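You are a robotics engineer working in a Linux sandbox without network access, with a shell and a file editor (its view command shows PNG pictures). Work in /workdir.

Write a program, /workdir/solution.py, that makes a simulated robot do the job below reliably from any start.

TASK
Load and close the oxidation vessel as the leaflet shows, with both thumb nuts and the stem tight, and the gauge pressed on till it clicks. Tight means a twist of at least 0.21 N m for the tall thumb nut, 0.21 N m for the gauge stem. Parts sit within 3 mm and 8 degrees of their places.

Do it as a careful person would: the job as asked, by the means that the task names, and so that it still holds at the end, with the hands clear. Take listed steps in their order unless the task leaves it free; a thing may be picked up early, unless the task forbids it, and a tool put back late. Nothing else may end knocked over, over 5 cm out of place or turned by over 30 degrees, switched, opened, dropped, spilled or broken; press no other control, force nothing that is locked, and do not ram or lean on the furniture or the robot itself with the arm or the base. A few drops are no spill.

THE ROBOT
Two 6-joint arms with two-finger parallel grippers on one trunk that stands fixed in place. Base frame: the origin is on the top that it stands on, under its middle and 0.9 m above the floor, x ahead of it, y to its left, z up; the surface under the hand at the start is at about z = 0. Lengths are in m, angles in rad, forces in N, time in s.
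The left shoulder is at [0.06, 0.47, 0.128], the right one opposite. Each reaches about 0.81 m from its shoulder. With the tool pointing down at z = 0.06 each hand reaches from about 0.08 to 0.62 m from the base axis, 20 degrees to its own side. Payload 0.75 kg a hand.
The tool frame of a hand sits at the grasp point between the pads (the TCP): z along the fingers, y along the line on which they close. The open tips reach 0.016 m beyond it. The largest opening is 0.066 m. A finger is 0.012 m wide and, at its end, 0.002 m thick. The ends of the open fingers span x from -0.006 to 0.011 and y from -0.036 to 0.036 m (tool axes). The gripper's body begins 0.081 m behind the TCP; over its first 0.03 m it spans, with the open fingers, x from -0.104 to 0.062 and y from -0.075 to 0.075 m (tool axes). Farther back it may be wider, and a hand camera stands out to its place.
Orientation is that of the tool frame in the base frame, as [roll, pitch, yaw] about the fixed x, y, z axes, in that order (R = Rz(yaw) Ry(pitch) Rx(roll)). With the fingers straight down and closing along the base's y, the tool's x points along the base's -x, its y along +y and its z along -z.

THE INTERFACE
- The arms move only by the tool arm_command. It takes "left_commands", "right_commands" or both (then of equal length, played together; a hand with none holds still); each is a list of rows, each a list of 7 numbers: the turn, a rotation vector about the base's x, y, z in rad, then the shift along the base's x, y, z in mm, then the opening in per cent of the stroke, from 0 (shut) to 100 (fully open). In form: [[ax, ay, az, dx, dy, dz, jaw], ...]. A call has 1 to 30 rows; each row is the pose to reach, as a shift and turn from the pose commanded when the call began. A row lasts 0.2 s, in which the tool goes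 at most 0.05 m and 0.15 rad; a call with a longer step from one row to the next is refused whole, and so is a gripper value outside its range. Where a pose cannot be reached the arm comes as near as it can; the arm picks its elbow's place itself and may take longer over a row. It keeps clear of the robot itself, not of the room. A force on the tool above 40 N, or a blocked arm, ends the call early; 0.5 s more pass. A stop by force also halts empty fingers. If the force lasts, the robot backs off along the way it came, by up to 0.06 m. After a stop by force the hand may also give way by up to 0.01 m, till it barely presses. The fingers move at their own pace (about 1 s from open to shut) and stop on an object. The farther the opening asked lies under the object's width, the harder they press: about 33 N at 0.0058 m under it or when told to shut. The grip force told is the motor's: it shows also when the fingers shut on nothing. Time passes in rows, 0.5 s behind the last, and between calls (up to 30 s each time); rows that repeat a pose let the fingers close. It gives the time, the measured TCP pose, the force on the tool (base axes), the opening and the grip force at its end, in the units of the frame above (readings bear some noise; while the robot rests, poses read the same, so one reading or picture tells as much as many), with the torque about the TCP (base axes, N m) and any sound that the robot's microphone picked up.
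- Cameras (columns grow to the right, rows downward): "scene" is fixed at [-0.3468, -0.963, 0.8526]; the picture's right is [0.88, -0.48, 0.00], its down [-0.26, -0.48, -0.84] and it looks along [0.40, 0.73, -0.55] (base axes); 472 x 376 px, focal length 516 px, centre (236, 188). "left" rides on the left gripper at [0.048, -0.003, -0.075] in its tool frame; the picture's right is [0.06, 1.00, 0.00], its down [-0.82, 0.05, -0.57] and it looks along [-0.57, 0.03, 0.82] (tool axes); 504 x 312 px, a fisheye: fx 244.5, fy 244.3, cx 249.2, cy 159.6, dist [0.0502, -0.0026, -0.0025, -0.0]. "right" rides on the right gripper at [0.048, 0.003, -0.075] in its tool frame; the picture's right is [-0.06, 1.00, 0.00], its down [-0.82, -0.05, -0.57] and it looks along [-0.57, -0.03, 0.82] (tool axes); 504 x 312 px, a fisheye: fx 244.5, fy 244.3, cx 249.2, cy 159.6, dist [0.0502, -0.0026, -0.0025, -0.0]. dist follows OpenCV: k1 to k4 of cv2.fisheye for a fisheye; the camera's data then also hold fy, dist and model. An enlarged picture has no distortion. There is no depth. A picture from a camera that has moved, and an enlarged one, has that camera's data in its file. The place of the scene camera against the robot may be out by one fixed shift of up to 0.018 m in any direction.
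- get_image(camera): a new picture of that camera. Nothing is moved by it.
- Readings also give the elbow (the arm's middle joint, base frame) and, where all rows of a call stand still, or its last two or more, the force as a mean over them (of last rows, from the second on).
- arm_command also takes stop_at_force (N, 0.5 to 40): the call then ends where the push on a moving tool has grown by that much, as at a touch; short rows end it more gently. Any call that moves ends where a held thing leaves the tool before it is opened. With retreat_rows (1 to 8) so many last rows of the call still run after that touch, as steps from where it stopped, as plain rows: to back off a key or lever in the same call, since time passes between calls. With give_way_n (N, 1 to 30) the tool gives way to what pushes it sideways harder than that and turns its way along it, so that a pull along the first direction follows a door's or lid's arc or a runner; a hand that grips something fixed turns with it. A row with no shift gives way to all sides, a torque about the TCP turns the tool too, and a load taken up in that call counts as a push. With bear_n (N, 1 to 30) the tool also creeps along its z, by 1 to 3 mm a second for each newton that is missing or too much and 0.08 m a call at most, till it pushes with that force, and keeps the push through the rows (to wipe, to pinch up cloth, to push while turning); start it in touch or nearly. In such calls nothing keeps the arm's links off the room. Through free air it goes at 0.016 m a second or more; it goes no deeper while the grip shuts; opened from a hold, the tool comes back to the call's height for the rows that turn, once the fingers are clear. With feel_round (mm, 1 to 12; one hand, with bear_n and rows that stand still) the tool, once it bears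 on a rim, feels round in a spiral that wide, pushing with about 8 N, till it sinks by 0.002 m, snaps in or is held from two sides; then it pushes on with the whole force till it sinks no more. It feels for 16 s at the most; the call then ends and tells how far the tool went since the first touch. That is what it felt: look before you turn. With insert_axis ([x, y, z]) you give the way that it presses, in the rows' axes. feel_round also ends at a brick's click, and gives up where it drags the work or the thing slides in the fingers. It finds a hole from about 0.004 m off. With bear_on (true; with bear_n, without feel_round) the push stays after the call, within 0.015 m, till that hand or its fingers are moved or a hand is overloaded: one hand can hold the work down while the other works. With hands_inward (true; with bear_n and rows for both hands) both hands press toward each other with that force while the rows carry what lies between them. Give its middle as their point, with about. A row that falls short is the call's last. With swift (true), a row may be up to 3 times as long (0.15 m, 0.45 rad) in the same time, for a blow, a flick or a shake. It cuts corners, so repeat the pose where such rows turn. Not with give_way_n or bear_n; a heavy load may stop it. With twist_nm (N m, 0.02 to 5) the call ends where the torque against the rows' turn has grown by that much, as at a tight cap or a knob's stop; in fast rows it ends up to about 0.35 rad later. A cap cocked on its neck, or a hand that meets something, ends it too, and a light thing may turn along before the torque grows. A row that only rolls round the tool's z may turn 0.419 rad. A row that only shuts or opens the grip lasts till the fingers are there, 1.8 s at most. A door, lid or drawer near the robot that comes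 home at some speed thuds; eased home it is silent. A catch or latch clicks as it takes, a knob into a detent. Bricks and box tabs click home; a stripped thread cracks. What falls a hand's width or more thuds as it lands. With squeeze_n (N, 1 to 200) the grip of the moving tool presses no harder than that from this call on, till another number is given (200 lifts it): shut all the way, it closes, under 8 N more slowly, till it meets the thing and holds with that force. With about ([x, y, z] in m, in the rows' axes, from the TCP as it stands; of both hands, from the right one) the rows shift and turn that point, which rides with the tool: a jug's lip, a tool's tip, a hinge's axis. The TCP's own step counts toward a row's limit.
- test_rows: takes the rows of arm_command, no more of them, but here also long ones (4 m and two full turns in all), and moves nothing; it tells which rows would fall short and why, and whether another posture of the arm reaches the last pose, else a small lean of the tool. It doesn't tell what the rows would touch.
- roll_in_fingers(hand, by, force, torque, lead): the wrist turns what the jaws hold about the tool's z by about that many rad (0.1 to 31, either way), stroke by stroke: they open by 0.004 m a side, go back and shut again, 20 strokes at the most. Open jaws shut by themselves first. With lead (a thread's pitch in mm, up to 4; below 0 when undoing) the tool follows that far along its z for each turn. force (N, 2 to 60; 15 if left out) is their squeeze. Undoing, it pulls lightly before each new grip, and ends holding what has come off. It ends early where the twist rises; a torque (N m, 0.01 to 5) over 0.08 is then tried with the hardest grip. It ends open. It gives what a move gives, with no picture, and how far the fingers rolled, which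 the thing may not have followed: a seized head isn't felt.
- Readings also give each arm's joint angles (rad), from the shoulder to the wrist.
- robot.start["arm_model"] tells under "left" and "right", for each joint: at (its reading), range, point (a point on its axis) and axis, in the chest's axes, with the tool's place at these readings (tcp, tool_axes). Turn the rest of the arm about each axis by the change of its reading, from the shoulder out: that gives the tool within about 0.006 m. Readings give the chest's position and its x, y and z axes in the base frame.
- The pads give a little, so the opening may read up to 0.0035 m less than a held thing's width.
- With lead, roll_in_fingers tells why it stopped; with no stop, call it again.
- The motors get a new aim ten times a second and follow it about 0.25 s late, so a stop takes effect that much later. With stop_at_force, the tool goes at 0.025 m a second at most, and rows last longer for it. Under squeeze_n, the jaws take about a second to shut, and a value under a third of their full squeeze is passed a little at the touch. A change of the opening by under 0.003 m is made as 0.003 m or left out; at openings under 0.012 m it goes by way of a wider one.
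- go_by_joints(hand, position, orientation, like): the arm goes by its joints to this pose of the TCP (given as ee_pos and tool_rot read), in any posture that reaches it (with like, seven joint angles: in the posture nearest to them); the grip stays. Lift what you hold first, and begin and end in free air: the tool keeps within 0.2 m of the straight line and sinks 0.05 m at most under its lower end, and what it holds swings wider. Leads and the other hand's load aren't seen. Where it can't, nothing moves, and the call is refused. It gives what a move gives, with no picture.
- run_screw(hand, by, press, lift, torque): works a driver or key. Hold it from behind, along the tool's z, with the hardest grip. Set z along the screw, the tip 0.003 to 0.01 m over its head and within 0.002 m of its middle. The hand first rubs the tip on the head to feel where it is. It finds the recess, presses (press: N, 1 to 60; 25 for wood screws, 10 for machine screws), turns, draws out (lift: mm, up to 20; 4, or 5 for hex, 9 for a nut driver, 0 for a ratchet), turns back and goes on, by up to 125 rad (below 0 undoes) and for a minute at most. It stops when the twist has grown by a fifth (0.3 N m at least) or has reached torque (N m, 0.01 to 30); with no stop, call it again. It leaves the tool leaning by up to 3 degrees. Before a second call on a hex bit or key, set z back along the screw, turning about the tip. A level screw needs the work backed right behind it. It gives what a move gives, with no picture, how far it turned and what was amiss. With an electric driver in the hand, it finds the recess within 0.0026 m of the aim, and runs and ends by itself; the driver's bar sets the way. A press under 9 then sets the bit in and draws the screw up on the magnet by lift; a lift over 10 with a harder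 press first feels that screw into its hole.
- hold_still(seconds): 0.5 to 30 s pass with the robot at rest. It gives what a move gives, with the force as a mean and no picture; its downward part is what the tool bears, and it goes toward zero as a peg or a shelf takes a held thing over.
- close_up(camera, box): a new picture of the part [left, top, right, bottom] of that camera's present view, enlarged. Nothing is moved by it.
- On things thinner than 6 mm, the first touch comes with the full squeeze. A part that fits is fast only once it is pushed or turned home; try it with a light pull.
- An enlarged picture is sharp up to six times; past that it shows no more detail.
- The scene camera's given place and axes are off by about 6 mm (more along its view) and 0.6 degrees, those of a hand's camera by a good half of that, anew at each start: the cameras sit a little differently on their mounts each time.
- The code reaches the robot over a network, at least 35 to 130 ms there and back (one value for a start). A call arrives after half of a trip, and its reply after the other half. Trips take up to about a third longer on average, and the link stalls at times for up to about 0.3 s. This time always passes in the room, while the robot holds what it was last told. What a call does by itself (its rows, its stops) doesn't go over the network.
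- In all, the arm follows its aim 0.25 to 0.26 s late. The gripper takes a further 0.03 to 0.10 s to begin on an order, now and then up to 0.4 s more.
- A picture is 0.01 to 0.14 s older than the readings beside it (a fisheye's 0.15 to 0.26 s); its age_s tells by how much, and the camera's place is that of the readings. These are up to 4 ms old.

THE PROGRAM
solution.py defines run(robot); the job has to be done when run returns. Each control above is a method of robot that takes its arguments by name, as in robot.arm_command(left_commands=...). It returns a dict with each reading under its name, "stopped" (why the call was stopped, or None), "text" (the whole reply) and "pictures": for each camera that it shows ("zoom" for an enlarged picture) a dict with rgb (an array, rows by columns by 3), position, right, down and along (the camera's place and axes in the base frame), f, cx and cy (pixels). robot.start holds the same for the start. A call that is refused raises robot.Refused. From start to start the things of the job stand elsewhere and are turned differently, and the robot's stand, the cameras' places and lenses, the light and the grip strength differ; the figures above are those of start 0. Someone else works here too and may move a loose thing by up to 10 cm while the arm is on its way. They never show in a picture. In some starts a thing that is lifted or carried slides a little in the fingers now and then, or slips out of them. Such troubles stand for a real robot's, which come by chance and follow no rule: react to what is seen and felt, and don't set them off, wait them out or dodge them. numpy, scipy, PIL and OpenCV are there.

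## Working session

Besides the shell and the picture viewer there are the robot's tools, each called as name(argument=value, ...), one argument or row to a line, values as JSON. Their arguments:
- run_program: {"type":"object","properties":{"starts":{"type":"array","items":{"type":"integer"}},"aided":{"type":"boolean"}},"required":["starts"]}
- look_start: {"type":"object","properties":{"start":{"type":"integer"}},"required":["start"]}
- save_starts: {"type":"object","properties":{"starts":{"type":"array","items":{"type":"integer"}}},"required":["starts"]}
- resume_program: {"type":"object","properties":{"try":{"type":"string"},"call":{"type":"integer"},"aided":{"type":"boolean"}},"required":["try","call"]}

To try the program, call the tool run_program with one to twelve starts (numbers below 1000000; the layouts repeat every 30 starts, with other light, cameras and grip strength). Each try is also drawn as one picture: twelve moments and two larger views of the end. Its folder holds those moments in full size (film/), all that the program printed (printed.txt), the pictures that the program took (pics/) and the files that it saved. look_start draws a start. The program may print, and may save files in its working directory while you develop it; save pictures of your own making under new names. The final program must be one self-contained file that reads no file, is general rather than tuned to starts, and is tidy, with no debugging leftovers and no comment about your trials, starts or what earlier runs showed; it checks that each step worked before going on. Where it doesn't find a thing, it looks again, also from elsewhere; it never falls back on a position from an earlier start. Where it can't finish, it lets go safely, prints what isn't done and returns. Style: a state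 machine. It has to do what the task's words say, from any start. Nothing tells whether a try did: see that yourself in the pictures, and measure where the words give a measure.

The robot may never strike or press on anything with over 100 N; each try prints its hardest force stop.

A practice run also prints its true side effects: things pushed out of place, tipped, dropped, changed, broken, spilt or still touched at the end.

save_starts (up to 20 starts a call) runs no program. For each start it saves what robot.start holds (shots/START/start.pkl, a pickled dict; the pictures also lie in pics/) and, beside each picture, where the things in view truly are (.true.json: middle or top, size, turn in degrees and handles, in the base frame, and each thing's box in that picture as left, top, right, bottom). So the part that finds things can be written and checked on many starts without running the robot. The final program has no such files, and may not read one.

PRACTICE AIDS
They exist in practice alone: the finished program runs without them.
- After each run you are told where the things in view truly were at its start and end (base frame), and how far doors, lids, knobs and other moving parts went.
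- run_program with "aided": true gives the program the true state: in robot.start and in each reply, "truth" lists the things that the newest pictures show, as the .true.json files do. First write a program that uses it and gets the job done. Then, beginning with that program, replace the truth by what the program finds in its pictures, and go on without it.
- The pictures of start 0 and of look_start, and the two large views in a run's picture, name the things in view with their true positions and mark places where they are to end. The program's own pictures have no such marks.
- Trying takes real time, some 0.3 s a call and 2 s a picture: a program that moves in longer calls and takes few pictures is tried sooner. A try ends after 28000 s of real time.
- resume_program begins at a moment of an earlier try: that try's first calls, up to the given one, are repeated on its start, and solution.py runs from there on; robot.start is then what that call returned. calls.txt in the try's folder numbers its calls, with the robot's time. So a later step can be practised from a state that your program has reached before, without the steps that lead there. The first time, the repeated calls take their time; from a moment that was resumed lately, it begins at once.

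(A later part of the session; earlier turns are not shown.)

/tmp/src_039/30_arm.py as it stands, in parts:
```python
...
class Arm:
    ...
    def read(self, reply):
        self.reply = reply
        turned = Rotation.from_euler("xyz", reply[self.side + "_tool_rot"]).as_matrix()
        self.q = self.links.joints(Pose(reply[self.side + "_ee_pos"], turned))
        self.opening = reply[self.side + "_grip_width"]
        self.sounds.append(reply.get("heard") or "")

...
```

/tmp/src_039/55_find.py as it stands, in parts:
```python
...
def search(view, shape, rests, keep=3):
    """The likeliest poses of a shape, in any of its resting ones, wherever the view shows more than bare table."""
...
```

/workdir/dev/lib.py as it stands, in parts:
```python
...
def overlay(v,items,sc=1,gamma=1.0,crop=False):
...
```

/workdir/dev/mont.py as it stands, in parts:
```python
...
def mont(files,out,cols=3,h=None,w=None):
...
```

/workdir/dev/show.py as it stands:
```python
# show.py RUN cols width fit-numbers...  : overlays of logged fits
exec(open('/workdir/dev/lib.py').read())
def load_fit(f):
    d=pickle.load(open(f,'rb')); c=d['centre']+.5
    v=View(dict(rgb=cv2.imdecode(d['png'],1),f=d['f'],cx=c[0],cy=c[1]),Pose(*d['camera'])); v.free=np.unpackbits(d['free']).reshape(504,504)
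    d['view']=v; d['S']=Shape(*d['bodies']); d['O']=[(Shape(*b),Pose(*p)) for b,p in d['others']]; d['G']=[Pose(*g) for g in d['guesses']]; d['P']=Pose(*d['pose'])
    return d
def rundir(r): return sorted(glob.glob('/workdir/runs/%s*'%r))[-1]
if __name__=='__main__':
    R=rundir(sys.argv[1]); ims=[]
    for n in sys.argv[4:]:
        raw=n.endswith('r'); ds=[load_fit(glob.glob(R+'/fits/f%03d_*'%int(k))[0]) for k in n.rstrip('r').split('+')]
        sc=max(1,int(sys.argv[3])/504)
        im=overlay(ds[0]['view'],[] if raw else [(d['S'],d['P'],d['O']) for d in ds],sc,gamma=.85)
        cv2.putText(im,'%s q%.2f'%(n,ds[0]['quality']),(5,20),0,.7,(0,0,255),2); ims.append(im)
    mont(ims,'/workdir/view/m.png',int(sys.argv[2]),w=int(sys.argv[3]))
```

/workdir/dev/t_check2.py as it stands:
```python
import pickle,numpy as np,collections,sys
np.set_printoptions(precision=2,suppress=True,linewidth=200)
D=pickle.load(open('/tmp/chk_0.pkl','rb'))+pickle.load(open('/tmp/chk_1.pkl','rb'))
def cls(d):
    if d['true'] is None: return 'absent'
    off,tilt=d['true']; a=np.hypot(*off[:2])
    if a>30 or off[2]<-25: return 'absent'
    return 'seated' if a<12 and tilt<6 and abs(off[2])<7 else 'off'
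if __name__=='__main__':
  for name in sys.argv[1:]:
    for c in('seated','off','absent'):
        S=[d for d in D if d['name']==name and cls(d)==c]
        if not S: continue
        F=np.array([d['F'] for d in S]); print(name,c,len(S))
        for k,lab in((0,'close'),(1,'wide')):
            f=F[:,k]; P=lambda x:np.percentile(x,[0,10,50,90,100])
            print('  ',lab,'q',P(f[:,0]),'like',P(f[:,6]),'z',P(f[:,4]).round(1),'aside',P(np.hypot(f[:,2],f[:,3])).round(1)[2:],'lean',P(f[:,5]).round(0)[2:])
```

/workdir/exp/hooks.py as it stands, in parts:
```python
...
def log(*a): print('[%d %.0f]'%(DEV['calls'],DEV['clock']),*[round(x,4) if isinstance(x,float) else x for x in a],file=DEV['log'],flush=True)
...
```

```bash
cd /workdir; cat > /tmp/r.py <<'E'
import sys; sys.argv=sys.argv[:1]
exec(open('/workdir/dev/t_check2.py').read())
TH={'nut':7.3,'stem':6}
def verdict(d,f):
    n=d['name']; th=TH.get(n,0)
    alike=n in('washer','nut','stem') or f[6]>.6
    sunk=f[4]<-(3 if n=='ring' else 6)-th/2
    if not(alike and f[0]>.27 and not sunk): return 'absent'
    ok=np.hypot(f[2],f[3])<4 and f[4]<4.5+th and f[5]<7.4
    if n=='ring': ok&=f[0]>.65
    return 'seated' if ok else 'off'
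def r0(d):
    a,b=d['F']; return verdict(d,b if a[0]<.64 and b[0]>1.25*a[0] else a)
def r1(d):
    a,b=d['F']; use=a[0]<.64 and b[0]>1.25*a[0] and b[0]*b[1]>1.0*a[0]*a[1] and b[4]>-3
    return verdict(d,b if use else a)
for d in sorted(D,key=lambda d:d['name']):
    c=cls(d); v0,v1=r0(d),r1(d)
    if (v0!=c or v1!=c) and not (c=='off' and v0==v1=='absent'):
        a,b=d['F']; f=lambda x:'q%.2f n%d xy%.1f z%.1f l%.0f k%.2f'%(x[0],x[1],np.hypot(x[2],x[3]),x[4],x[5],x[6])
        print(d['run'].replace('_start','_'),d['fit'][:4],d['name'],'own' if d['own'] else '-',c[:3],v0[:3],v1[:3],'|',f(a),'|',f(b),'|',d['true'] and (d['true'][0].round().astype(int).tolist(),d['true'][1]))
E
python3 /tmp/r.py
```

```text
039_71 f070 coil own sea abs abs | q0.36 n331 xy1.3 z2.0 l0 k0.59 | q0.47 n330 xy4.6 z-0.3 l2 k0.40 | ([4, 2, 1], 0)
039_63 f064 coil own sea abs sea | q0.35 n334 xy1.1 z-1.5 l0 k1.00 | q0.45 n313 xy2.1 z-6.6 l2 k1.00 | ([-2, 1, 1], 0)
039_59 f107 coil own sea abs abs | q0.39 n301 xy2.1 z1.9 l1 k0.14 | q0.45 n299 xy4.3 z1.0 l1 k0.19 | ([0, -1, 1], 0)
031_52 f050 coil own off sea sea | q0.52 n497 xy1.9 z0.7 l1 k1.00 | q0.52 n499 xy2.0 z0.7 l1 k1.00 | ([-13, -1, 1], 0)
033_46 f076 coil own off sea sea | q0.41 n322 xy2.2 z1.1 l1 k1.00 | q0.46 n322 xy3.9 z0.7 l2 k1.00 | ([4, -2, 1], 180)
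039_67 f135 cover - sea abs abs | q0.60 n591 xy0.1 z0.2 l1 k0.16 | q0.60 n591 xy0.1 z0.2 l1 k0.16 | ([-2, 1, 1], 0)
031_52 f066 cover own off sea sea | q0.59 n568 xy1.4 z0.5 l0 k1.00 | q0.59 n568 xy1.4 z0.5 l0 k1.00 | ([-13, 2, 1], 0)
031_52 f092 cover - off sea sea | q0.49 n538 xy1.0 z3.0 l0 k1.00 | q0.45 n516 xy1.0 z2.9 l3 k1.00 | ([-13, -2, 1], 0)
031_52 f226 gasket own off sea sea | q0.82 n123 xy0.7 z-0.9 l1 k1.00 | q0.87 n123 xy0.9 z-1.1 l1 k1.00 | ([-13, 0, 0], 0)
033_50 f120 head - abs sea sea | q0.28 n687 xy1.5 z0.4 l2 k1.00 | q0.29 n633 xy1.8 z-10.6 l1 k1.00 | ([84, -310, -92], 0)
033_38 f134 head - abs sea sea | q0.29 n785 xy2.3 z-1.1 l1 k1.00 | q0.30 n787 xy2.3 z-1.4 l1 k1.00 | ([70, -253, -92], 0)
031_52 f108 head own off sea sea | q0.65 n454 xy3.6 z0.8 l0 k1.00 | q0.65 n453 xy3.6 z0.8 l0 k1.00 | ([-13, 0, 0], 0)
039_60 f132 head - abs sea sea | q0.29 n841 xy1.4 z-2.0 l1 k1.00 | q0.29 n848 xy1.2 z-7.5 l1 k1.00 | ([35, -320, -92], 0)
031_39 f090 head - abs sea sea | q0.28 n765 xy1.3 z-1.7 l0 k1.00 | q0.29 n766 xy1.6 z0.2 l0 k1.00 | ([69, -248, -92], 0)
031_52 f182 nut own off sea sea | q0.38 n342 xy0.6 z-1.8 l1 k1.00 | q0.38 n337 xy2.6 z-3.3 l3 k1.00 | ([-13, 0, 0], 0)
031_52 f190 nut own off sea sea | q0.40 n343 xy0.7 z-2.6 l1 k1.00 | q0.40 n344 xy0.6 z-2.5 l1 k1.00 | ([-13, 0, 0], 0)
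031_52 f206 nut own off sea sea | q0.40 n369 xy0.4 z0.1 l1 k1.00 | q0.40 n369 xy0.4 z0.1 l1 k1.00 | ([-13, 0, 0], 0)
031_35 f195 nut own sea off off | q0.39 n332 xy0.9 z12.0 l1 k1.00 | q0.41 n335 xy0.9 z12.3 l2 k1.00 | ([2, 0, 6], 0)
033_50 f117 ring own off abs off | q0.29 n511 xy1.6 z-0.8 l0 k0.97 | q0.40 n244 xy2.5 z-6.4 l6 k1.00 | ([3, 3, 15], 28)
033_50 f117 ring own off abs off | q0.29 n511 xy1.6 z-0.8 l0 k0.97 | q0.40 n244 xy2.5 z-6.4 l6 k1.00 | ([3, 3, 15], 28)
033_50 f131 ring own sea off off | q0.44 n499 xy1.0 z-1.3 l0 k1.00 | q0.45 n497 xy1.0 z-1.4 l0 k1.00 | ([1, 0, 1], 0)
033_50 f131 ring own sea off off | q0.44 n499 xy1.0 z-1.3 l0 k1.00 | q0.45 n497 xy1.0 z-1.4 l0 k1.00 | ([1, 0, 1], 0)
033_42 f090 ring own sea off off | q0.62 n469 xy0.5 z-0.8 l1 k1.00 | q0.62 n468 xy0.5 z-0.9 l1 k1.00 | ([0, 1, 1], 0)
033_42 f090 ring own sea off off | q0.62 n469 xy0.5 z-0.8 l1 k1.00 | q0.62 n468 xy0.5 z-0.9 l1 k1.00 | ([0, 1, 1], 0)
033_42 f098 ring own sea off off | q0.59 n547 xy0.4 z1.5 l1 k1.00 | q0.59 n548 xy0.4 z2.4 l2 k1.00 | ([0, 1, 1], 0)
033_42 f098 ring own sea off off | q0.59 n547 xy0.4 z1.5 l1 k1.00 | q0.59 n548 xy0.4 z2.4 l2 k1.00 | ([0, 1, 1], 0)
031_52 f092 ring own off sea sea | q0.71 n309 xy0.9 z2.3 l1 k1.00 | q0.72 n309 xy0.9 z2.3 l2 k1.00 | ([-13, -1, 1], 0)
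031_57 f075 spring own sea abs sea | q0.40 n279 xy1.0 z-0.9 l0 k1.00 | q0.54 n191 xy1.1 z-7.5 l7 k1.00 | ([-4, 4, 1], 0)
031_52 f078 spring own off sea sea | q0.40 n235 xy0.3 z-0.4 l0 k1.00 | q0.50 n162 xy1.5 z-5.8 l6 k1.00 | ([-13, 1, 1], 0)
039_58 f114 spring - sea abs sea | q0.51 n303 xy0.9 z-1.1 l1 k1.00 | q0.65 n160 xy3.5 z-8.7 l1 k1.00 | ([7, 2, 1], 0)
039_71 f338 stem - abs sea sea | q0.32 n493 xy1.2 z-3.5 l1 k0.07 | q0.33 n505 xy1.1 z-0.3 l1 k0.06 | ([-64, -379, -153], 96)
033_50 f246 stem - abs off off | q0.00 n0 xy0.0 z0.0 l0 k1.00 | q0.34 n176 xy11.2 z4.5 l10 k0.03 | ([3, -148, -153], 96)
031_52 f248 stem own off sea sea | q0.46 n555 xy0.3 z1.8 l0 k0.99 | q0.46 n556 xy0.3 z1.8 l0 k0.99 | ([-13, 0, 0], 0)
031_52 f256 stem own off sea sea | q0.50 n557 xy0.1 z1.0 l0 k1.00 | q0.50 n557 xy0.1 z1.0 l0 k1.00 | ([-13, 0, -1], 0)
031_52 f264 stem own off sea sea | q0.52 n564 xy0.1 z1.4 l0 k1.00 | q0.52 n564 xy0.1 z1.4 l0 k1.00 | ([-13, 0, -1], 0)
033_45 f081 washer - abs sea sea | q0.34 n71 xy1.0 z-0.6 l0 k1.00 | q0.34 n48 xy1.2 z-2.1 l1 k1.00 | ([-66, 68, -84], 0)
033_42 f120 washer - abs sea sea | q0.37 n58 xy1.1 z-1.0 l0 k1.00 | q0.34 n48 xy0.8 z-2.1 l0 k1.00 | ([-138, 101, -84], 0)
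033_42 f169 washer own off sea sea | q0.56 n153 xy0.5 z0.9 l0 k0.67 | q0.67 n156 xy0.3 z1.4 l4 k0.69 | ([0, 0, 0], 180)
031_52 f140 washer own off sea sea | q0.57 n145 xy0.5 z1.1 l0 k0.57 | q0.60 n148 xy0.3 z2.1 l0 k0.57 | ([-14, 0, 0], 0)
039_75 f199 washer own off sea sea | q0.28 n129 xy1.9 z-0.6 l0 k0.31 | q0.32 n110 xy1.9 z-0.4 l5 k0.32 | ([-3, -2, 6], 39)
033_51 f327 washer own off sea sea | q0.44 n114 xy0.6 z-0.8 l0 k1.00 | q0.36 n146 xy1.1 z-0.1 l4 k1.00 | ([6, -3, -4], 28)
033_51 f332 washer own abs sea sea | q0.28 n222 xy1.9 z-0.3 l0 k1.00 | q0.35 n226 xy1.9 z8.1 l2 k1.00 | ([-4, 106, -12], 179)
033_46 f110 washer - abs sea sea | q0.20 n49 xy0.9 z-0.9 l0 k1.00 | q0.30 n48 xy1.3 z-1.9 l1 k1.00 | ([-178, -7, -84], 0)
033_46 f110 washer - abs sea sea | q0.26 n71 xy1.0 z-0.2 l0 k0.56 | q0.34 n70 xy2.0 z-0.0 l2 k0.57 | ([-176, 117, -84], 0)
```

```bash
cd /workdir; export OMP_NUM_THREADS=1 OPENBLAS_NUM_THREADS=1; cat > /tmp/v.py <<'E'
exec(open('/workdir/dev/show.py').read().split("if __name__")[0])
ims=[]
for r,n in [('039_start71',71),('039_start59',108),('039_start63',65),('039_start67',137),('039_start75',200),('039_start58',69)]:
    f=glob.glob(rundir(r)+'/fits/f%03d_*'%n)[0]; d=load_fit(f); print(f,d['quality'])
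    ims.append(overlay(d['view'],[(d['S'],d['P'],d['O'])],1,gamma=.85))
mont(ims,'/workdir/view/m.png',3,w=480)
E
python3 /tmp/v.py
```

```text
/workdir/runs/039_start71/fits/f071_COIL.pkl 0.3533999802068048
/workdir/runs/039_start59/fits/f108_COIL.pkl 0.44225441321111086
/workdir/runs/039_start63/fits/f065_COIL.pkl 0.3662484773244004
/workdir/runs/039_start67/fits/f137_COVER.pkl 0.6153696383804722
/workdir/runs/039_start75/fits/f200_WASHER.pkl 0.2713846264142158
/workdir/runs/039_start58/fits/f069_COVER.pkl 0.6715526101749643
```

View /workdir/view/m.png

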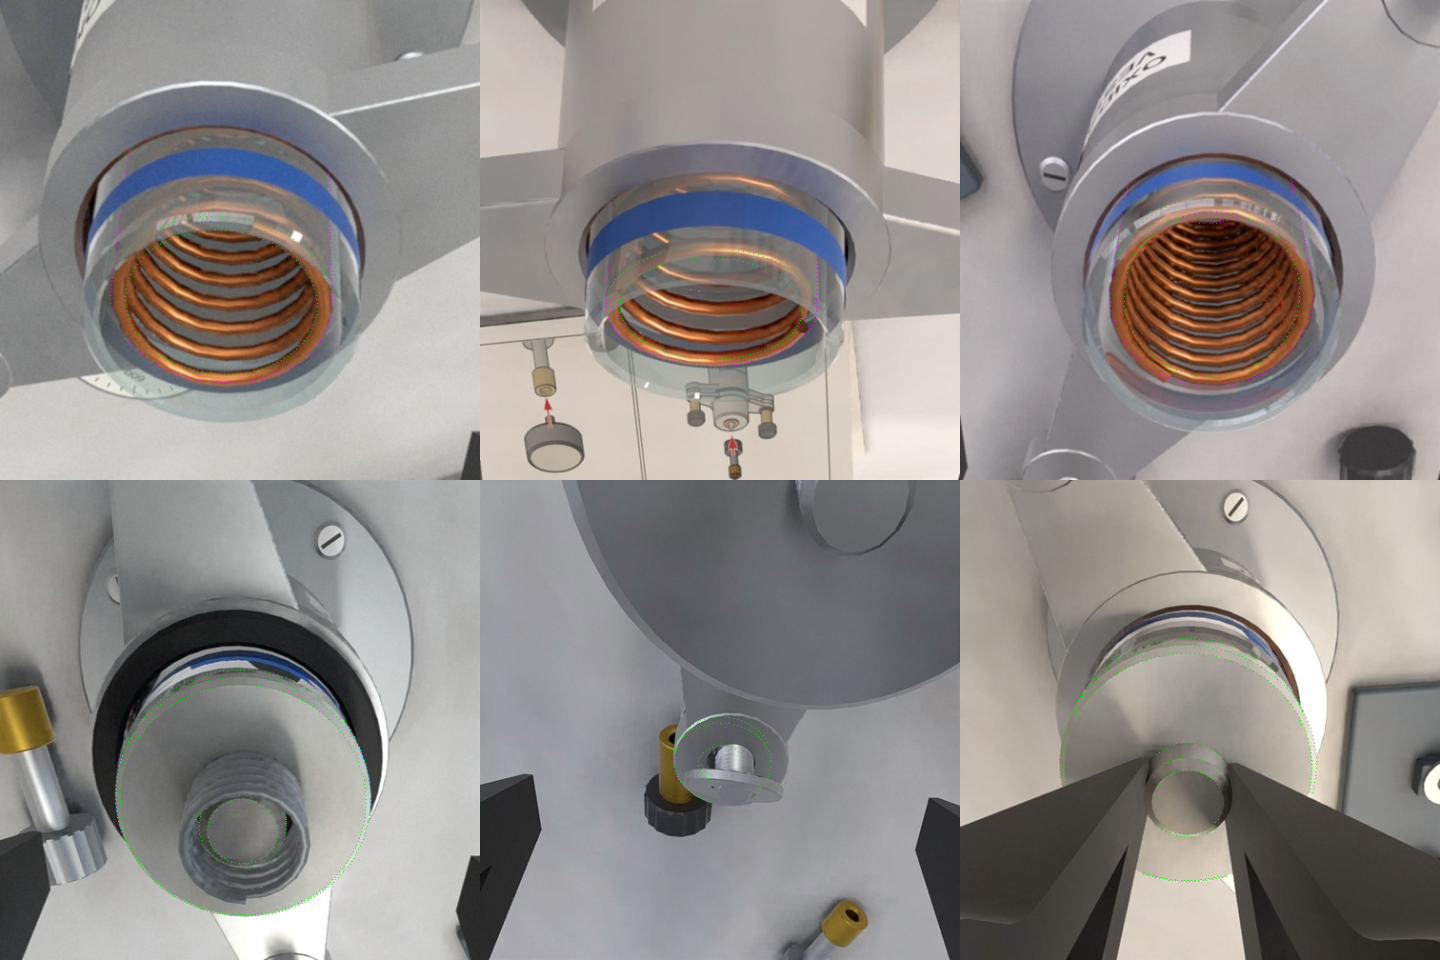

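```bash
cd /workdir; n=$(grep "f200_WASHER" runs/039_start75/log.txt | sed 's/\[\([0-9]*\).*/\1/'); W=170 dev/lg 039_start75 $((n-16)) $((n+1)) "xxx"; cat dev/ins.py; python3 dev/ins.py 039 'washer|gasket'
```

```text
[275 496] STATE align washer left
[276 496] f185_WASHER q 0.79 n 129 p [342.6 7.6 124.3] d [0.1 0.2 0. ] lean 0.6
[276 496] f186_mix q 0.70 n 300 p [342.5 72.1 -0.4] d [0.2 -0.5 -0.4] lean 0.2
[276 496] miss [0.23 2.14 -9.96] [0.45 -0.36 0. ]
[277 499] approach [-0.6 -0.53 0.63]
[278 499] f187_WASHER q 0.77 n 121 p [342.8 10.6 113.7] d [0. 0.1 0.1] lean 0.3
[278 499] f188_mix q 0.70 n 256 p [342.4 72.2 -0.4] d [-0.1 0.1 0. ] lean 0.3
[278 499] miss [-0.18 -0.78 0.63] [-0.33 -0.01 -0. ]
[279 502] approach [0.05 0.31 -0.55]
[280 502] f189_WASHER q 0.79 n 122 p [342. 9.9 114.7] d [0. 0.1 0.1] lean 0.4
[280 502] f190_mix q 0.71 n 254 p [342.4 72.2 -0.6] d [0. -0.1 -0.2] lean 0.3
[280 502] miss [0.65 -0.26 -0.63] [-0.25 -0.32 -0. ]
[281 505] approach [0.13 -0.69 0.85]
[282 508] approach [-0.26 0.48 -1.47]
[283 508] f191_WASHER q 0.77 n 122 p [342.5 9.8 115.3] d [-0. 0.1 0.1] lean 0.0
[283 508] f192_mix q 0.72 n 257 p [342.5 72.5 -0.5] d [0.1 0.3 0.1] lean 0.3
[283 508] miss [0.29 0.22 -1.04] [0.03 0.02 -0. ]
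[283 508] STATE insert washer left
[285 510] f193_WASHER q 0.37 n 114 p [342.8 7.2 108.4] d [0.1 -0.7 0.9] lean 0.5
[285 510] f194_WASHER q 0.79 n 111 p [342.6 8.8 108.4] d [-0.1 0.7 0.9] lean 10.7
[285 510] f195_mix q 0.69 n 244 p [342.7 72.4 -0.5] d [0.1 -0.1 -0.1] lean 0.3
[285 510] lowered [-0.31 -1.12 9.22] wanted 3.5 10.6876 [1.2, -1.1, 5.9]
[287 511] f196_WASHER q 0.13 n 84 p [343.2 10.8 103.5] d [-0.3 1.3 -1.2] lean 10.6
[287 511] f197_WASHER q 0.44 n 119 p [342. 16.2 105.2] d [-1.5 6.8 0.7] lean 5.5
[287 511] f198_mix q 0.62 n 243 p [342.5 72.4 -0.3] d [-0.2 0. 0.3] lean 0.3
[287 511] lowered [-0.77 6.26 5.78] wanted 3.5 5.4779 [1.0, 2.0, 7.0]
[287 511] TRUTH insert washer [([0.339, 0.132, 0.101], 0, 0.1, -157.0), ([0.34, 0.007, 0.107], 39, 0.1, -173.0)]
[287 511] STATE release washer left
[290 516] STATE check washer left
[291 516] f199_mix q 0.62 n 389 p [342.4 72.2 -0.4] d [-0. -0.1 -0.1] lean 0.3
[291 516] f200_WASHER q 0.27 n 129 p [341. 10.2 98.8] d [-1.8 0.4 -0.6] lean 0.2
[291 516] f201_WASHER q 0.32 n 110 p [341. 10.5 99.1] d [-1.8 0.7 -0.4] lean 4.9
[291 516] inspect washer 0.2714 True [0.35 1.84 -0.56] 0.1726
[291 516] TRUTH check washer [([0.339, 0.132, 0.101], 0, 0.1, -157.0), ([0.34, 0.008, 0.107], 39, 0.099, -173.0)]
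[291 516] STATE plan nut left
[292 524] PLAN 0.75 right (27.8, 34, 4) tilt 44 [0.7 0.99 1.79 1.21 0.68 -1.93] (array([215. , 22.41, 0. ]), (0.0))
[292 524] STATE reach nut right
import sys,glob,re,numpy as np
R={}
for f in sorted(sum([glob.glob('/workdir/runs/%s_*/log.txt'%r) for r in sys.argv[1].split(',')],[])):
    L=open(f).read().split('\n'); st=re.search(r'start(\d+)',f)[1]; last=None; V=None
    for l in L:
        m=re.search(r'TRUTH check head \[\(\[([^\]]*)\]',l)
        if m: V=np.array(eval(m[1]))
        m=re.search(r'\] miss \[([^\]]*)\]',l)
        if m: miss=-np.array(m[1].split(),float)
        m=re.search(r'lowered \[([^\]]*)\] wanted (\S+) \S+ (.*)',l)
        if m: last=(np.array(m[1].split(),float),float(m[2]),eval(m[3]))
        m=re.search(r'TRUTH insert (\w+) (.*)',l)
        if m and last and re.search(sys.argv[2],m[1]):
            T=eval(m[2]); s=''
            if V is not None and T:
                d=min((np.array(t[0])-V-[0,y,0] for t in T for y in(0,.062,-.062) if t[2]>.095),key=lambda d:np.hypot(*d[:2]),default=None); s='' if d is None else '%d,%d'%tuple((d[:2]*1000).round())
            R.setdefault(m[1],[]).append('%s:%.1f>%.1f/%.1f(%s)F%.0f'%(st,np.hypot(*miss[:2]),np.hypot(*last[0][:2]),last[0][2]-last[1],s,last[2][2]))
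for k,v in R.items(): print(k,' '.join(v))
washer 59:0.4>0.6/0.7(-1,2)F1 59:0.2>1.0/2.4(0,0)F8 60:0.1>0.3/1.3(0,1)F2 60:0.2>0.1/0.5(0,0)F5 63:0.4>0.8/1.0(0,-1)F2 63:0.4>0.7/0.4(0,0)F4 66:0.5>0.6/0.7(0,0)F1 66:0.3>0.3/0.5(0,1)F4 67:0.3>0.2/0.3(0,0)F2 67:0.3>0.4/1.5(0,0)F4 68:0.4>0.3/1.0(-1,-1)F2 68:0.2>0.2/-0.2(0,0)F4 71:0.5>0.7/0.1(0,0)F2 71:0.4>1.0/2.7(0,0)F4 75:0.6>0.5/-0.1(-1,1)F2 75:0.4>6.3/2.3(0,0)F7 80:0.4>1.0/0.5(0,0)F2 80:0.3>0.4/0.7(0,0)F5 84:0.7>0.5/-0.5(0,1)F2 84:0.5>0.5/1.4(0,1)F4 86:0.5>0.6/0.1(0,1)F2 86:0.4>0.8/1.0(-1,1)F2
gasket 59:0.6>1.1/2.6(0,-1)F5 59:0.5>1.0/2.3(1,-1)F8 60:0.1>0.2/-0.4(0,-1)F8 63:0.1>0.8/1.8(1,-1)F1 66:0.3>0.9/-0.2(1,0)F2 67:0.3>0.5/0.8(0,0)F2 71:0.6>0.3/2.5(1,0)F5 71:0.2>0.3/0.8(1,0)F1 75:0.3>1.4/2.4(0,-1)F5 80:0.2>0.5/-0.8(0,-1)F1 84:0.4>0.2/-0.1(0,0)F1 86:0.3>0.8/0.5(0,1)F2
```

```bash
cd /workdir; python3 - <<'E'
import glob,re,numpy as np,collections
D=collections.defaultdict(list)
for f in sorted(glob.glob('runs/03[0-9]_start*/log.txt')):
    seq=None
    for l in open(f):
        m=re.search(r'STATE (\w+) (\w+)',l)
        if m:
            if seq: D[part].append((f.split('/')[1].replace('_start','_'),seq,m.group(1),tilt))
            seq=[] if m.group(1)=='insert' else None; part=m.group(2); tilt=None
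        if seq is None: continue
        m=re.search(r'lowered \[(.*?)\] wanted (\S+) (\S+)',l)
        if m:
            v=[float(x) for x in m.group(1).split()]; seq.append((round(float(np.hypot(*v[:2])),1),round(v[2]-float(m.group(2)),1),round(float(m.group(3)))))
        m=re.search(r'TRUTH insert \w+ (.*)',l)
        if m: tilt=[t[1] for t in eval(m.group(1)) if t[2]>.015]
for k,v in D.items():
    a=np.array([max(x[2] for x in s) for _,s,_,_ in v]); print(k,len(v),np.percentile(a,[50,90]).round(1))
    for r in v:
        if max(x[2] for x in r[1])>3.5 or r[2]=='recover': print('    ',*r)
E
```

```text
gasket 27 [1. 8.]
     033_38 [(0.7, 4.4, 0), (0.5, -0.3, 14)] release [11]
     039_59 [(1.1, 3.9, 13), (1.1, 2.6, 23)] release [24]
     039_63 [(0.8, 4.2, 2), (0.8, 1.8, 4)] release [11]
     039_71 [(1.3, 5.1, 1), (0.3, 2.5, 15)] release [32]
stem 30 [1. 2.]
     033_54 [(0.5, 4.8, 1)] recover None
gauge 31 [1. 2.]
     030_48 [(0.8, 7.0, 2)] recover None
     030_48 [(1.0, 7.5, 1)] recover None
     031_39 [(1.3, 11.4, 1)] recover None
     031_40 [(0.6, 12.8, 1)] recover None
     031_47 [(2.1, 4.9, 1), (2.5, 5.1, 2)] recover None
     039_60 [(0.8, 11.1, 2), (1.5, 11.5, 3)] recover None
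liner 32 [1. 1.]
coil 32 [1.  2.9]
     031_34 [(0.3, -0.0, 0), (0.8, 3.6, 0), (1.1, 5.5, 0)] recover None
cover 27 [0. 1.]
     039_86 [(1.3, 0.2, 11)] release [0]
spring 29 [1.  4.2]
     033_38 [(2.6, -6.6, 9)] release [0]
     033_51 [(1.7, 4.4, 13), (0.7, 10.0, 36)] recover None
     033_51 [(3.1, 5.5, 2), (3.8, 4.8, 3)] recover None
     039_68 [(0.9, 2.3, 5)] release [1]
     039_80 [(3.4, 1.9, 4)] release [0]
ring 28 [0. 1.]
head 32 [0.5 1. ]
     031_35 [(0.1, 2.3, 0), (0.8, 4.8, 1), (0.9, 5.4, 2)] recover None
washer 50 [0. 1.]
     039_75 [(1.2, 5.7, 11), (6.3, 2.3, 5)] release [0, 39]
     039_80 [(1.0, 0.5, 14)] release [11, 0]
     039_84 [(0.5, -0.5, 16)] release [0, 15]
nut 61 [1. 1.]
```

```bash
cd /workdir; python3 - <<'E'
import glob,re,numpy as np,collections
n=0
for f in sorted(glob.glob('runs/03[0-9]_start*/log.txt')):
    prev=None
    for l in open(f):
        m=re.search(r'STATE (\w+)',l)
        if m: st=m.group(1)
        m=re.search(r'\[(\d+) \d+\] +f(\d+)_(\w+) q (\S+) n (\d+) p \[(.*?)\] d \[(.*?)\] lean (\S+)',l)
        if m and prev and prev[1]==m[1] and prev[3]==m[3] and m[3] not in('mix','VESSEL') and float(m[4])>1.25*float(prev[4]):
            n+=1; r=float(m[4])*int(m[5])/(float(prev[4])*int(prev[5])+1e-9)
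            if r<1.1 and float(m[4])>.22: print(f.split('/')[1],st,m[2],m[3],'%.2f'%r,'|',prev[4],prev[5],prev[8],'|',m[4],m[5],m[8],np.array(m[6].split(),float)-np.array(prev[6].split(),float))
        prev=m
print(n)
E
```

```text
033_start36 reach 026 LINER 0.67 | 0.16 448 89.5 | 0.26 185 85.9 [79.7  0.4 -2.3]
033_start36 check 050 RING 1.00 | 0.16 684 0.3 | 0.45 242 6.5 [ 0.  -0.6 -6.2]
033_start43 reach 183 WASHER 0.63 | 0.63 184 0.0 | 0.83 88 5.5 [-14.7  22.5   4.4]
033_start43 reach 280 NUT 0.17 | 0.46 218 0.1 | 0.60 28 4.6 [-13.6   2.6 -97.8]
033_start45 reach 026 LINER 0.77 | 0.12 467 93.4 | 0.25 172 83.6 [ 11.1 -76.6  -3.8]
033_start45 reach 030 LINER 0.89 | 0.12 471 97.5 | 0.29 174 83.7 [ 33.9 -74.9 -11.9]
033_start45 reach 034 LINER 0.89 | 0.12 473 97.2 | 0.29 174 83.9 [ 34.  -75.1 -12.2]
033_start45 reach 038 LINER 0.91 | 0.11 469 93.3 | 0.27 174 84.0 [ 33.8 -76.8 -11.8]
033_start45 reach 247 GASKET 0.90 | 0.35 422 22.0 | 0.49 272 32.5 [ 2.2  2.  -4.6]
033_start50 reach 096 COVER 1.05 | 0.32 145 160.4 | 0.41 119 155.5 [-3.5 -0.2 -3. ]
033_start50 check 119 RING 0.66 | 0.29 512 0.1 | 0.41 238 6.2 [ 0.1  1.  -5.7]
033_start51 check 235 SPRING 0.96 | 0.44 289 0.5 | 0.59 206 2.2 [ 1.8  0.5 -2.6]
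033_start51 check 310 WASHER 0.87 | 0.19 162 0.2 | 0.24 111 1.9 [-1.7  1.3 -1.8]
033_start53 reach 093 COVER 0.58 | 0.55 425 0.1 | 0.75 182 178.1 [-0.2 -0.1 11.6]
033_start54 reach 028 LINER 0.71 | 0.17 443 86.0 | 0.28 191 89.0 [78.9 -1.3  4.7]
039_start58 check 119 SPRING 0.67 | 0.51 303 1.8 | 0.65 159 1.6 [ 1.1  3.  -7.5]
039_start68 reach 286 NUT 0.18 | 0.38 217 0.1 | 0.54 28 3.0 [ -5.2  20.5 -99.2]
149
```

```bash
cd /workdir; cat src/70_plan.py
```

```text
# ---------------------------------------------------------------- planning

Move = collections.namedtuple("Move", "score arm hold rest", defaults=(0.0, None, None, None))
TILTS = np.radians([0, -15, 15, -30, -45])


def best(moves):
    return max(moves, key=lambda move: move.score, default=Move())


def both_ways(*degrees):
    return sorted({sign * np.radians(angle) for angle in degrees for sign in (1, -1)})


def chain(*eases):
    return 0.7 * min(eases) + 0.3 * np.mean(eases) if min(eases) > 0 else 0.0


class Planner:
    """Plans the next move of one part: an arm, a hold and, unless it goes to its seat, a rest on the table."""

    def __init__(self, scene, part, busy):
        self.scene, self.part, self.kind, self.busy = scene, part, part.kind, busy
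        self.standing = functools.cache(self.standing)

    def ease(self, arm, tool, opening, ignore, back):
        """How well a pose and the way into it suit the arm; at zero or below they do not."""
        poses = [tool.moved(back * t) for t in (0, 0.3, 1)]
        if not all(arm.reaches(pose) for pose in poses):
            return -1.0
        gap = min(self.scene.clearance(arm, pose, min(opening, 0.066), None, ignore) for pose in poses)
        q = arm.joints(tool)
        free = 0.4 + min(np.min([q - LOWEST, HIGHEST - q]), 0.6)
        failed = sum(its is arm and np.linalg.norm(pose.p - tool.p) < 0.06 and np.linalg.norm(pose.R - tool.R) < 0.6
                     for its, pose in self.part.failures)
        return min(gap / 0.012, 1.0) * free * min(q[2] / 0.7, 1.0) * 0.5 ** failed if gap > 0 else gap

    def on_table(self, arm, pose, hold):
        tool, ignore = pose @ hold, [self.part] + self.scene.boards * self.part.on_rib(pose)
        return self.ease(arm, tool, hold.opening, ignore, -0.06 * tool.axis)

    def yaws(self, pose, grip, tilt):
        """The yaws of the holds that suit the part as it rests, each with its merit; the plainest comes first."""
        if 0.5 < pose.lean < 2.8:
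            low, fingers = pose.R.T @ -UP, Hold(self.kind, grip, 0, tilt).axis
            level = np.arctan2(low[1], low[0]) - np.arctan2(fingers[1], fingers[0])
            return [(level + roll, 1 - 0.8 * abs(roll)) for roll in (0, 0.3, -0.3, 0.55, -0.55)]
        if self.part.name == "head":
            middle, aside = np.pi / 2, 0.45
        elif self.part.on_rib(pose):
            middle, aside = self.part.rib_heading - pose.yaw, 0.22
        else:
            return [(k * np.pi / 12, 1) for k in range(24)]
        return [(middle + flip + k * aside, 1 - 0.1 * abs(k)) for flip in (0, np.pi) for k in (0, 1, -1)]

    def spans(self, hold):
        """Whether the fingers stay clear of the part but for where they grip it."""
        fingers = hold.at(np.vstack(finger_points(hold.width + 2 * MM, np.arange(15.5, -30, -3))))
        return self.kind.wall or hold.grip in self.kind.ends or self.part.shape.distance(fingers).min() > -1.5 * MM

    def takes(self, pose, tilts, grips, count=None):
        """The easiest way to take the part from that pose, for each arm, grip and tilt that allow one."""
        for arm, grip, tilt in itertools.product(self.scene.arms, grips, tilts):
            holds = [(merit, Hold(self.kind, grip, yaw, tilt)) for yaw, merit in self.yaws(pose, grip, tilt)[:count]]
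            move = best(Move(merit * self.on_table(arm, pose, hold), arm, hold) for merit, hold in holds if self.spans(hold))
            if move.score > 0:
                yield move

    def placing(self, arm, hold, in_hand=None):
        """The best way to put the part in: its seat, turned about its axis."""
        part, kind, moves = self.part, self.kind, []
        ignore = [part, part.base]
        if part.name in ("liner", "coil", "cover", "spring", "ring"):
            ignore += [self.scene.vessel] + [other for other in self.scene.parts if other.seated]
        count = 2 if part.name == "head" or part.name == "ring" and part.seated else 24
        for k in range(count):
            seat = (part.pose if part.seated else part.seat()).moved(0, UP * 2 * np.pi * k / count)
            tool = seat @ (in_hand.inverse() if in_hand else hold)
            ease = self.ease(arm, tool.up(kind.drop + 0.004), hold.width + 0.01, ignore,
                             (kind.entry - kind.seat - kind.drop + 0.002) * UP)
            if kind.thread:
                ease *= 1 - 0.15 * (arm.joints(tool)[5] + 2.3)
            moves.append(Move(ease, arm, hold, seat))
        return best(moves)

    def seating(self, pose):
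        """The best way to take the part from that pose straight to its seat; the camera must see past it."""
        found, grip = Move(), self.kind.grips[-1 if len(self.kind.ribs) and not self.part.on_rib(pose) else 0]
        for tilt in [0] if self.kind.thread else TILTS:
            if found.score < 0.5:
                found = best([found] + [
                    Move(chain(take, self.placing(arm, hold).score) * (1 - 0.45 * abs(tilt)) * self.liking(arm), arm, hold)
                    for take, arm, hold, _ in self.takes(pose, [tilt], [grip])])
        return found

    def liking(self, arm):
        return 1.0 if arm is self.busy else 0.93

    def spots(self):
        """Free places on the table from which the part can be seated, with their worth."""
        scene, part, spots = self.scene, self.part, []
        grid = np.array(list(itertools.product(np.arange(0.14, 0.5, 0.025), np.arange(-0.3, 0.34, 0.025), [0])))
        grid[:, 1] += scene.vessel.pose.p[1]
        gap = np.min([scene.distance(grid + height * UP, [part]) for height in (0.005, 0.04, 0.085)]
                     + [scene.beside_boards(grid) + 0.01], 0)
        able = [arm for arm in scene.arms if self.placing(arm, Hold(self.kind, self.kind.grips[0], 0, 0)).score > 0]
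        reach = np.min([np.linalg.norm((grid - arm.links.shoulder)[:, :2], axis=1) for arm in able or scene.arms], 0)
        handy = (6 * np.minimum(gap, 0.085) - 0.9 * np.linalg.norm(grid - part.middle, axis=1)
                 - 8 * np.maximum(abs(reach - 0.39) - 0.12, 0))
        for k in np.argsort(-handy):
            if (len(spots) < 16 and gap[k] > 0.025 + part.shape.radius
                    and all(np.linalg.norm(grid[k] - spot) > 0.04 for spot in spots)):
                spots.append(grid[k])
        worths = [self.seating(upright(spot)).score * (1 - 0.01 * rank) for rank, spot in enumerate(spots)]
        return [(worth, spot) for worth, spot in zip(worths, spots) if worth > 0]

    def standing(self, arm, grip, tilt):
        """The best way to stand the part on a free spot, as a pose of the tool."""
        hold, found = Hold(self.kind, grip, 0, tilt), Move()
        for worth, spot in self.spots:
            if chain(worth, 1) > found.score + 0.05:
                found = best([found] + [Move(chain(worth, self.on_table(arm, pose, hold)), arm, hold, pose @ hold)
                                        for pose in (upright(spot, k * np.pi / 6) for k in range(12))])
        return found

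    def righting(self, pose, count=None):
        """The best way to take the part from that pose and stand it on a free spot."""
        moves, tilts = [], both_ways(36, 44, 52, 60, 70) if pose.lean > 1 else both_ways(0, 20, 40)
        for take, arm, hold, _ in self.takes(pose, tilts, self.kind.grips, count):
            put = self.standing(arm, hold.grip, hold.tilt)
            if put.score > 0:
                score = chain(take, put.score) * self.liking(arm) * (1 - 0.3 * abs(abs(hold.tilt) - pose.lean / 2))
                moves.append(Move(score, arm, hold, put.rest @ hold.inverse()))
        return best(moves)

    def relaying(self, pose):
        """The best way to lay the part down where and how it can be stood up next."""
        rests, found = [rest.moved(spot) for _, spot in self.spots for rest in self.kind.lying], Move()
        worth = functools.cache(lambda rest: self.righting(rest, 1).score)
        takes = [*self.takes(pose, both_ways(45, 60, 75, 90, 105, 120, 135), self.kind.grips),
                 *self.takes(pose, both_ways(90), self.kind.ends)]
        for take, arm, hold, _ in sorted(takes, key=lambda move: -move.score):
            level = Hold(self.kind, hold.grip, self.yaws(self.kind.lying[0], hold.grip, hold.tilt)[0][0], hold.tilt)
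            merit = self.liking(arm) * (0.6 - 0.1 * abs(abs(hold.tilt) - pose.lean) - 0.1 * (hold.grip in self.kind.ends))
            for rest in rests:
                enough = (found.score + 0.03) / merit
                put = self.on_table(arm, rest, level) if chain(take, 1, 1) > enough else 0
                if chain(take, put, 1) > enough:
                    found = best([found, Move(merit * chain(take, put, worth(rest)), arm, hold, rest @ level @ hold.inverse())])
        return found

    def finishing(self):
        """The best way to get the fingers to the part on its seat, to tighten or to press it."""
        kind, moves = self.kind, []
        grip = kind.touch or kind.grips[0]
        for arm, tilt in itertools.product(self.scene.arms, TILTS if self.part.name == "gauge" else [0]):
            score, _, _, seat = self.placing(arm, Hold(kind, grip, 0, tilt))
            if score > 0:
                moves.append(Move(score * self.liking(arm) * (1 - 1.1 * abs(tilt)), arm,
                                  Hold(kind, grip, seat.yaw - self.part.pose.yaw, tilt, firm=True)))
        return best(moves)

    def next_move(self):
        if self.part.seated:
            return self.finishing()
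        pose = self.part.pose.up(max(self.scene.floor(self.part.middle[None])[0] - self.part.skin[:, 2].min(), 0))
        move = self.seating(pose)
        if move.score <= 0.3 * (self.part.rests == 0 and not len(self.kind.ribs)):
            other = self.righting(pose)
            if other.score < 0.4 and pose.lean > 0.5:
                other = best([other, self.relaying(pose)])
            move = other if 0.6 * other.score > move.score else move
        return move
```

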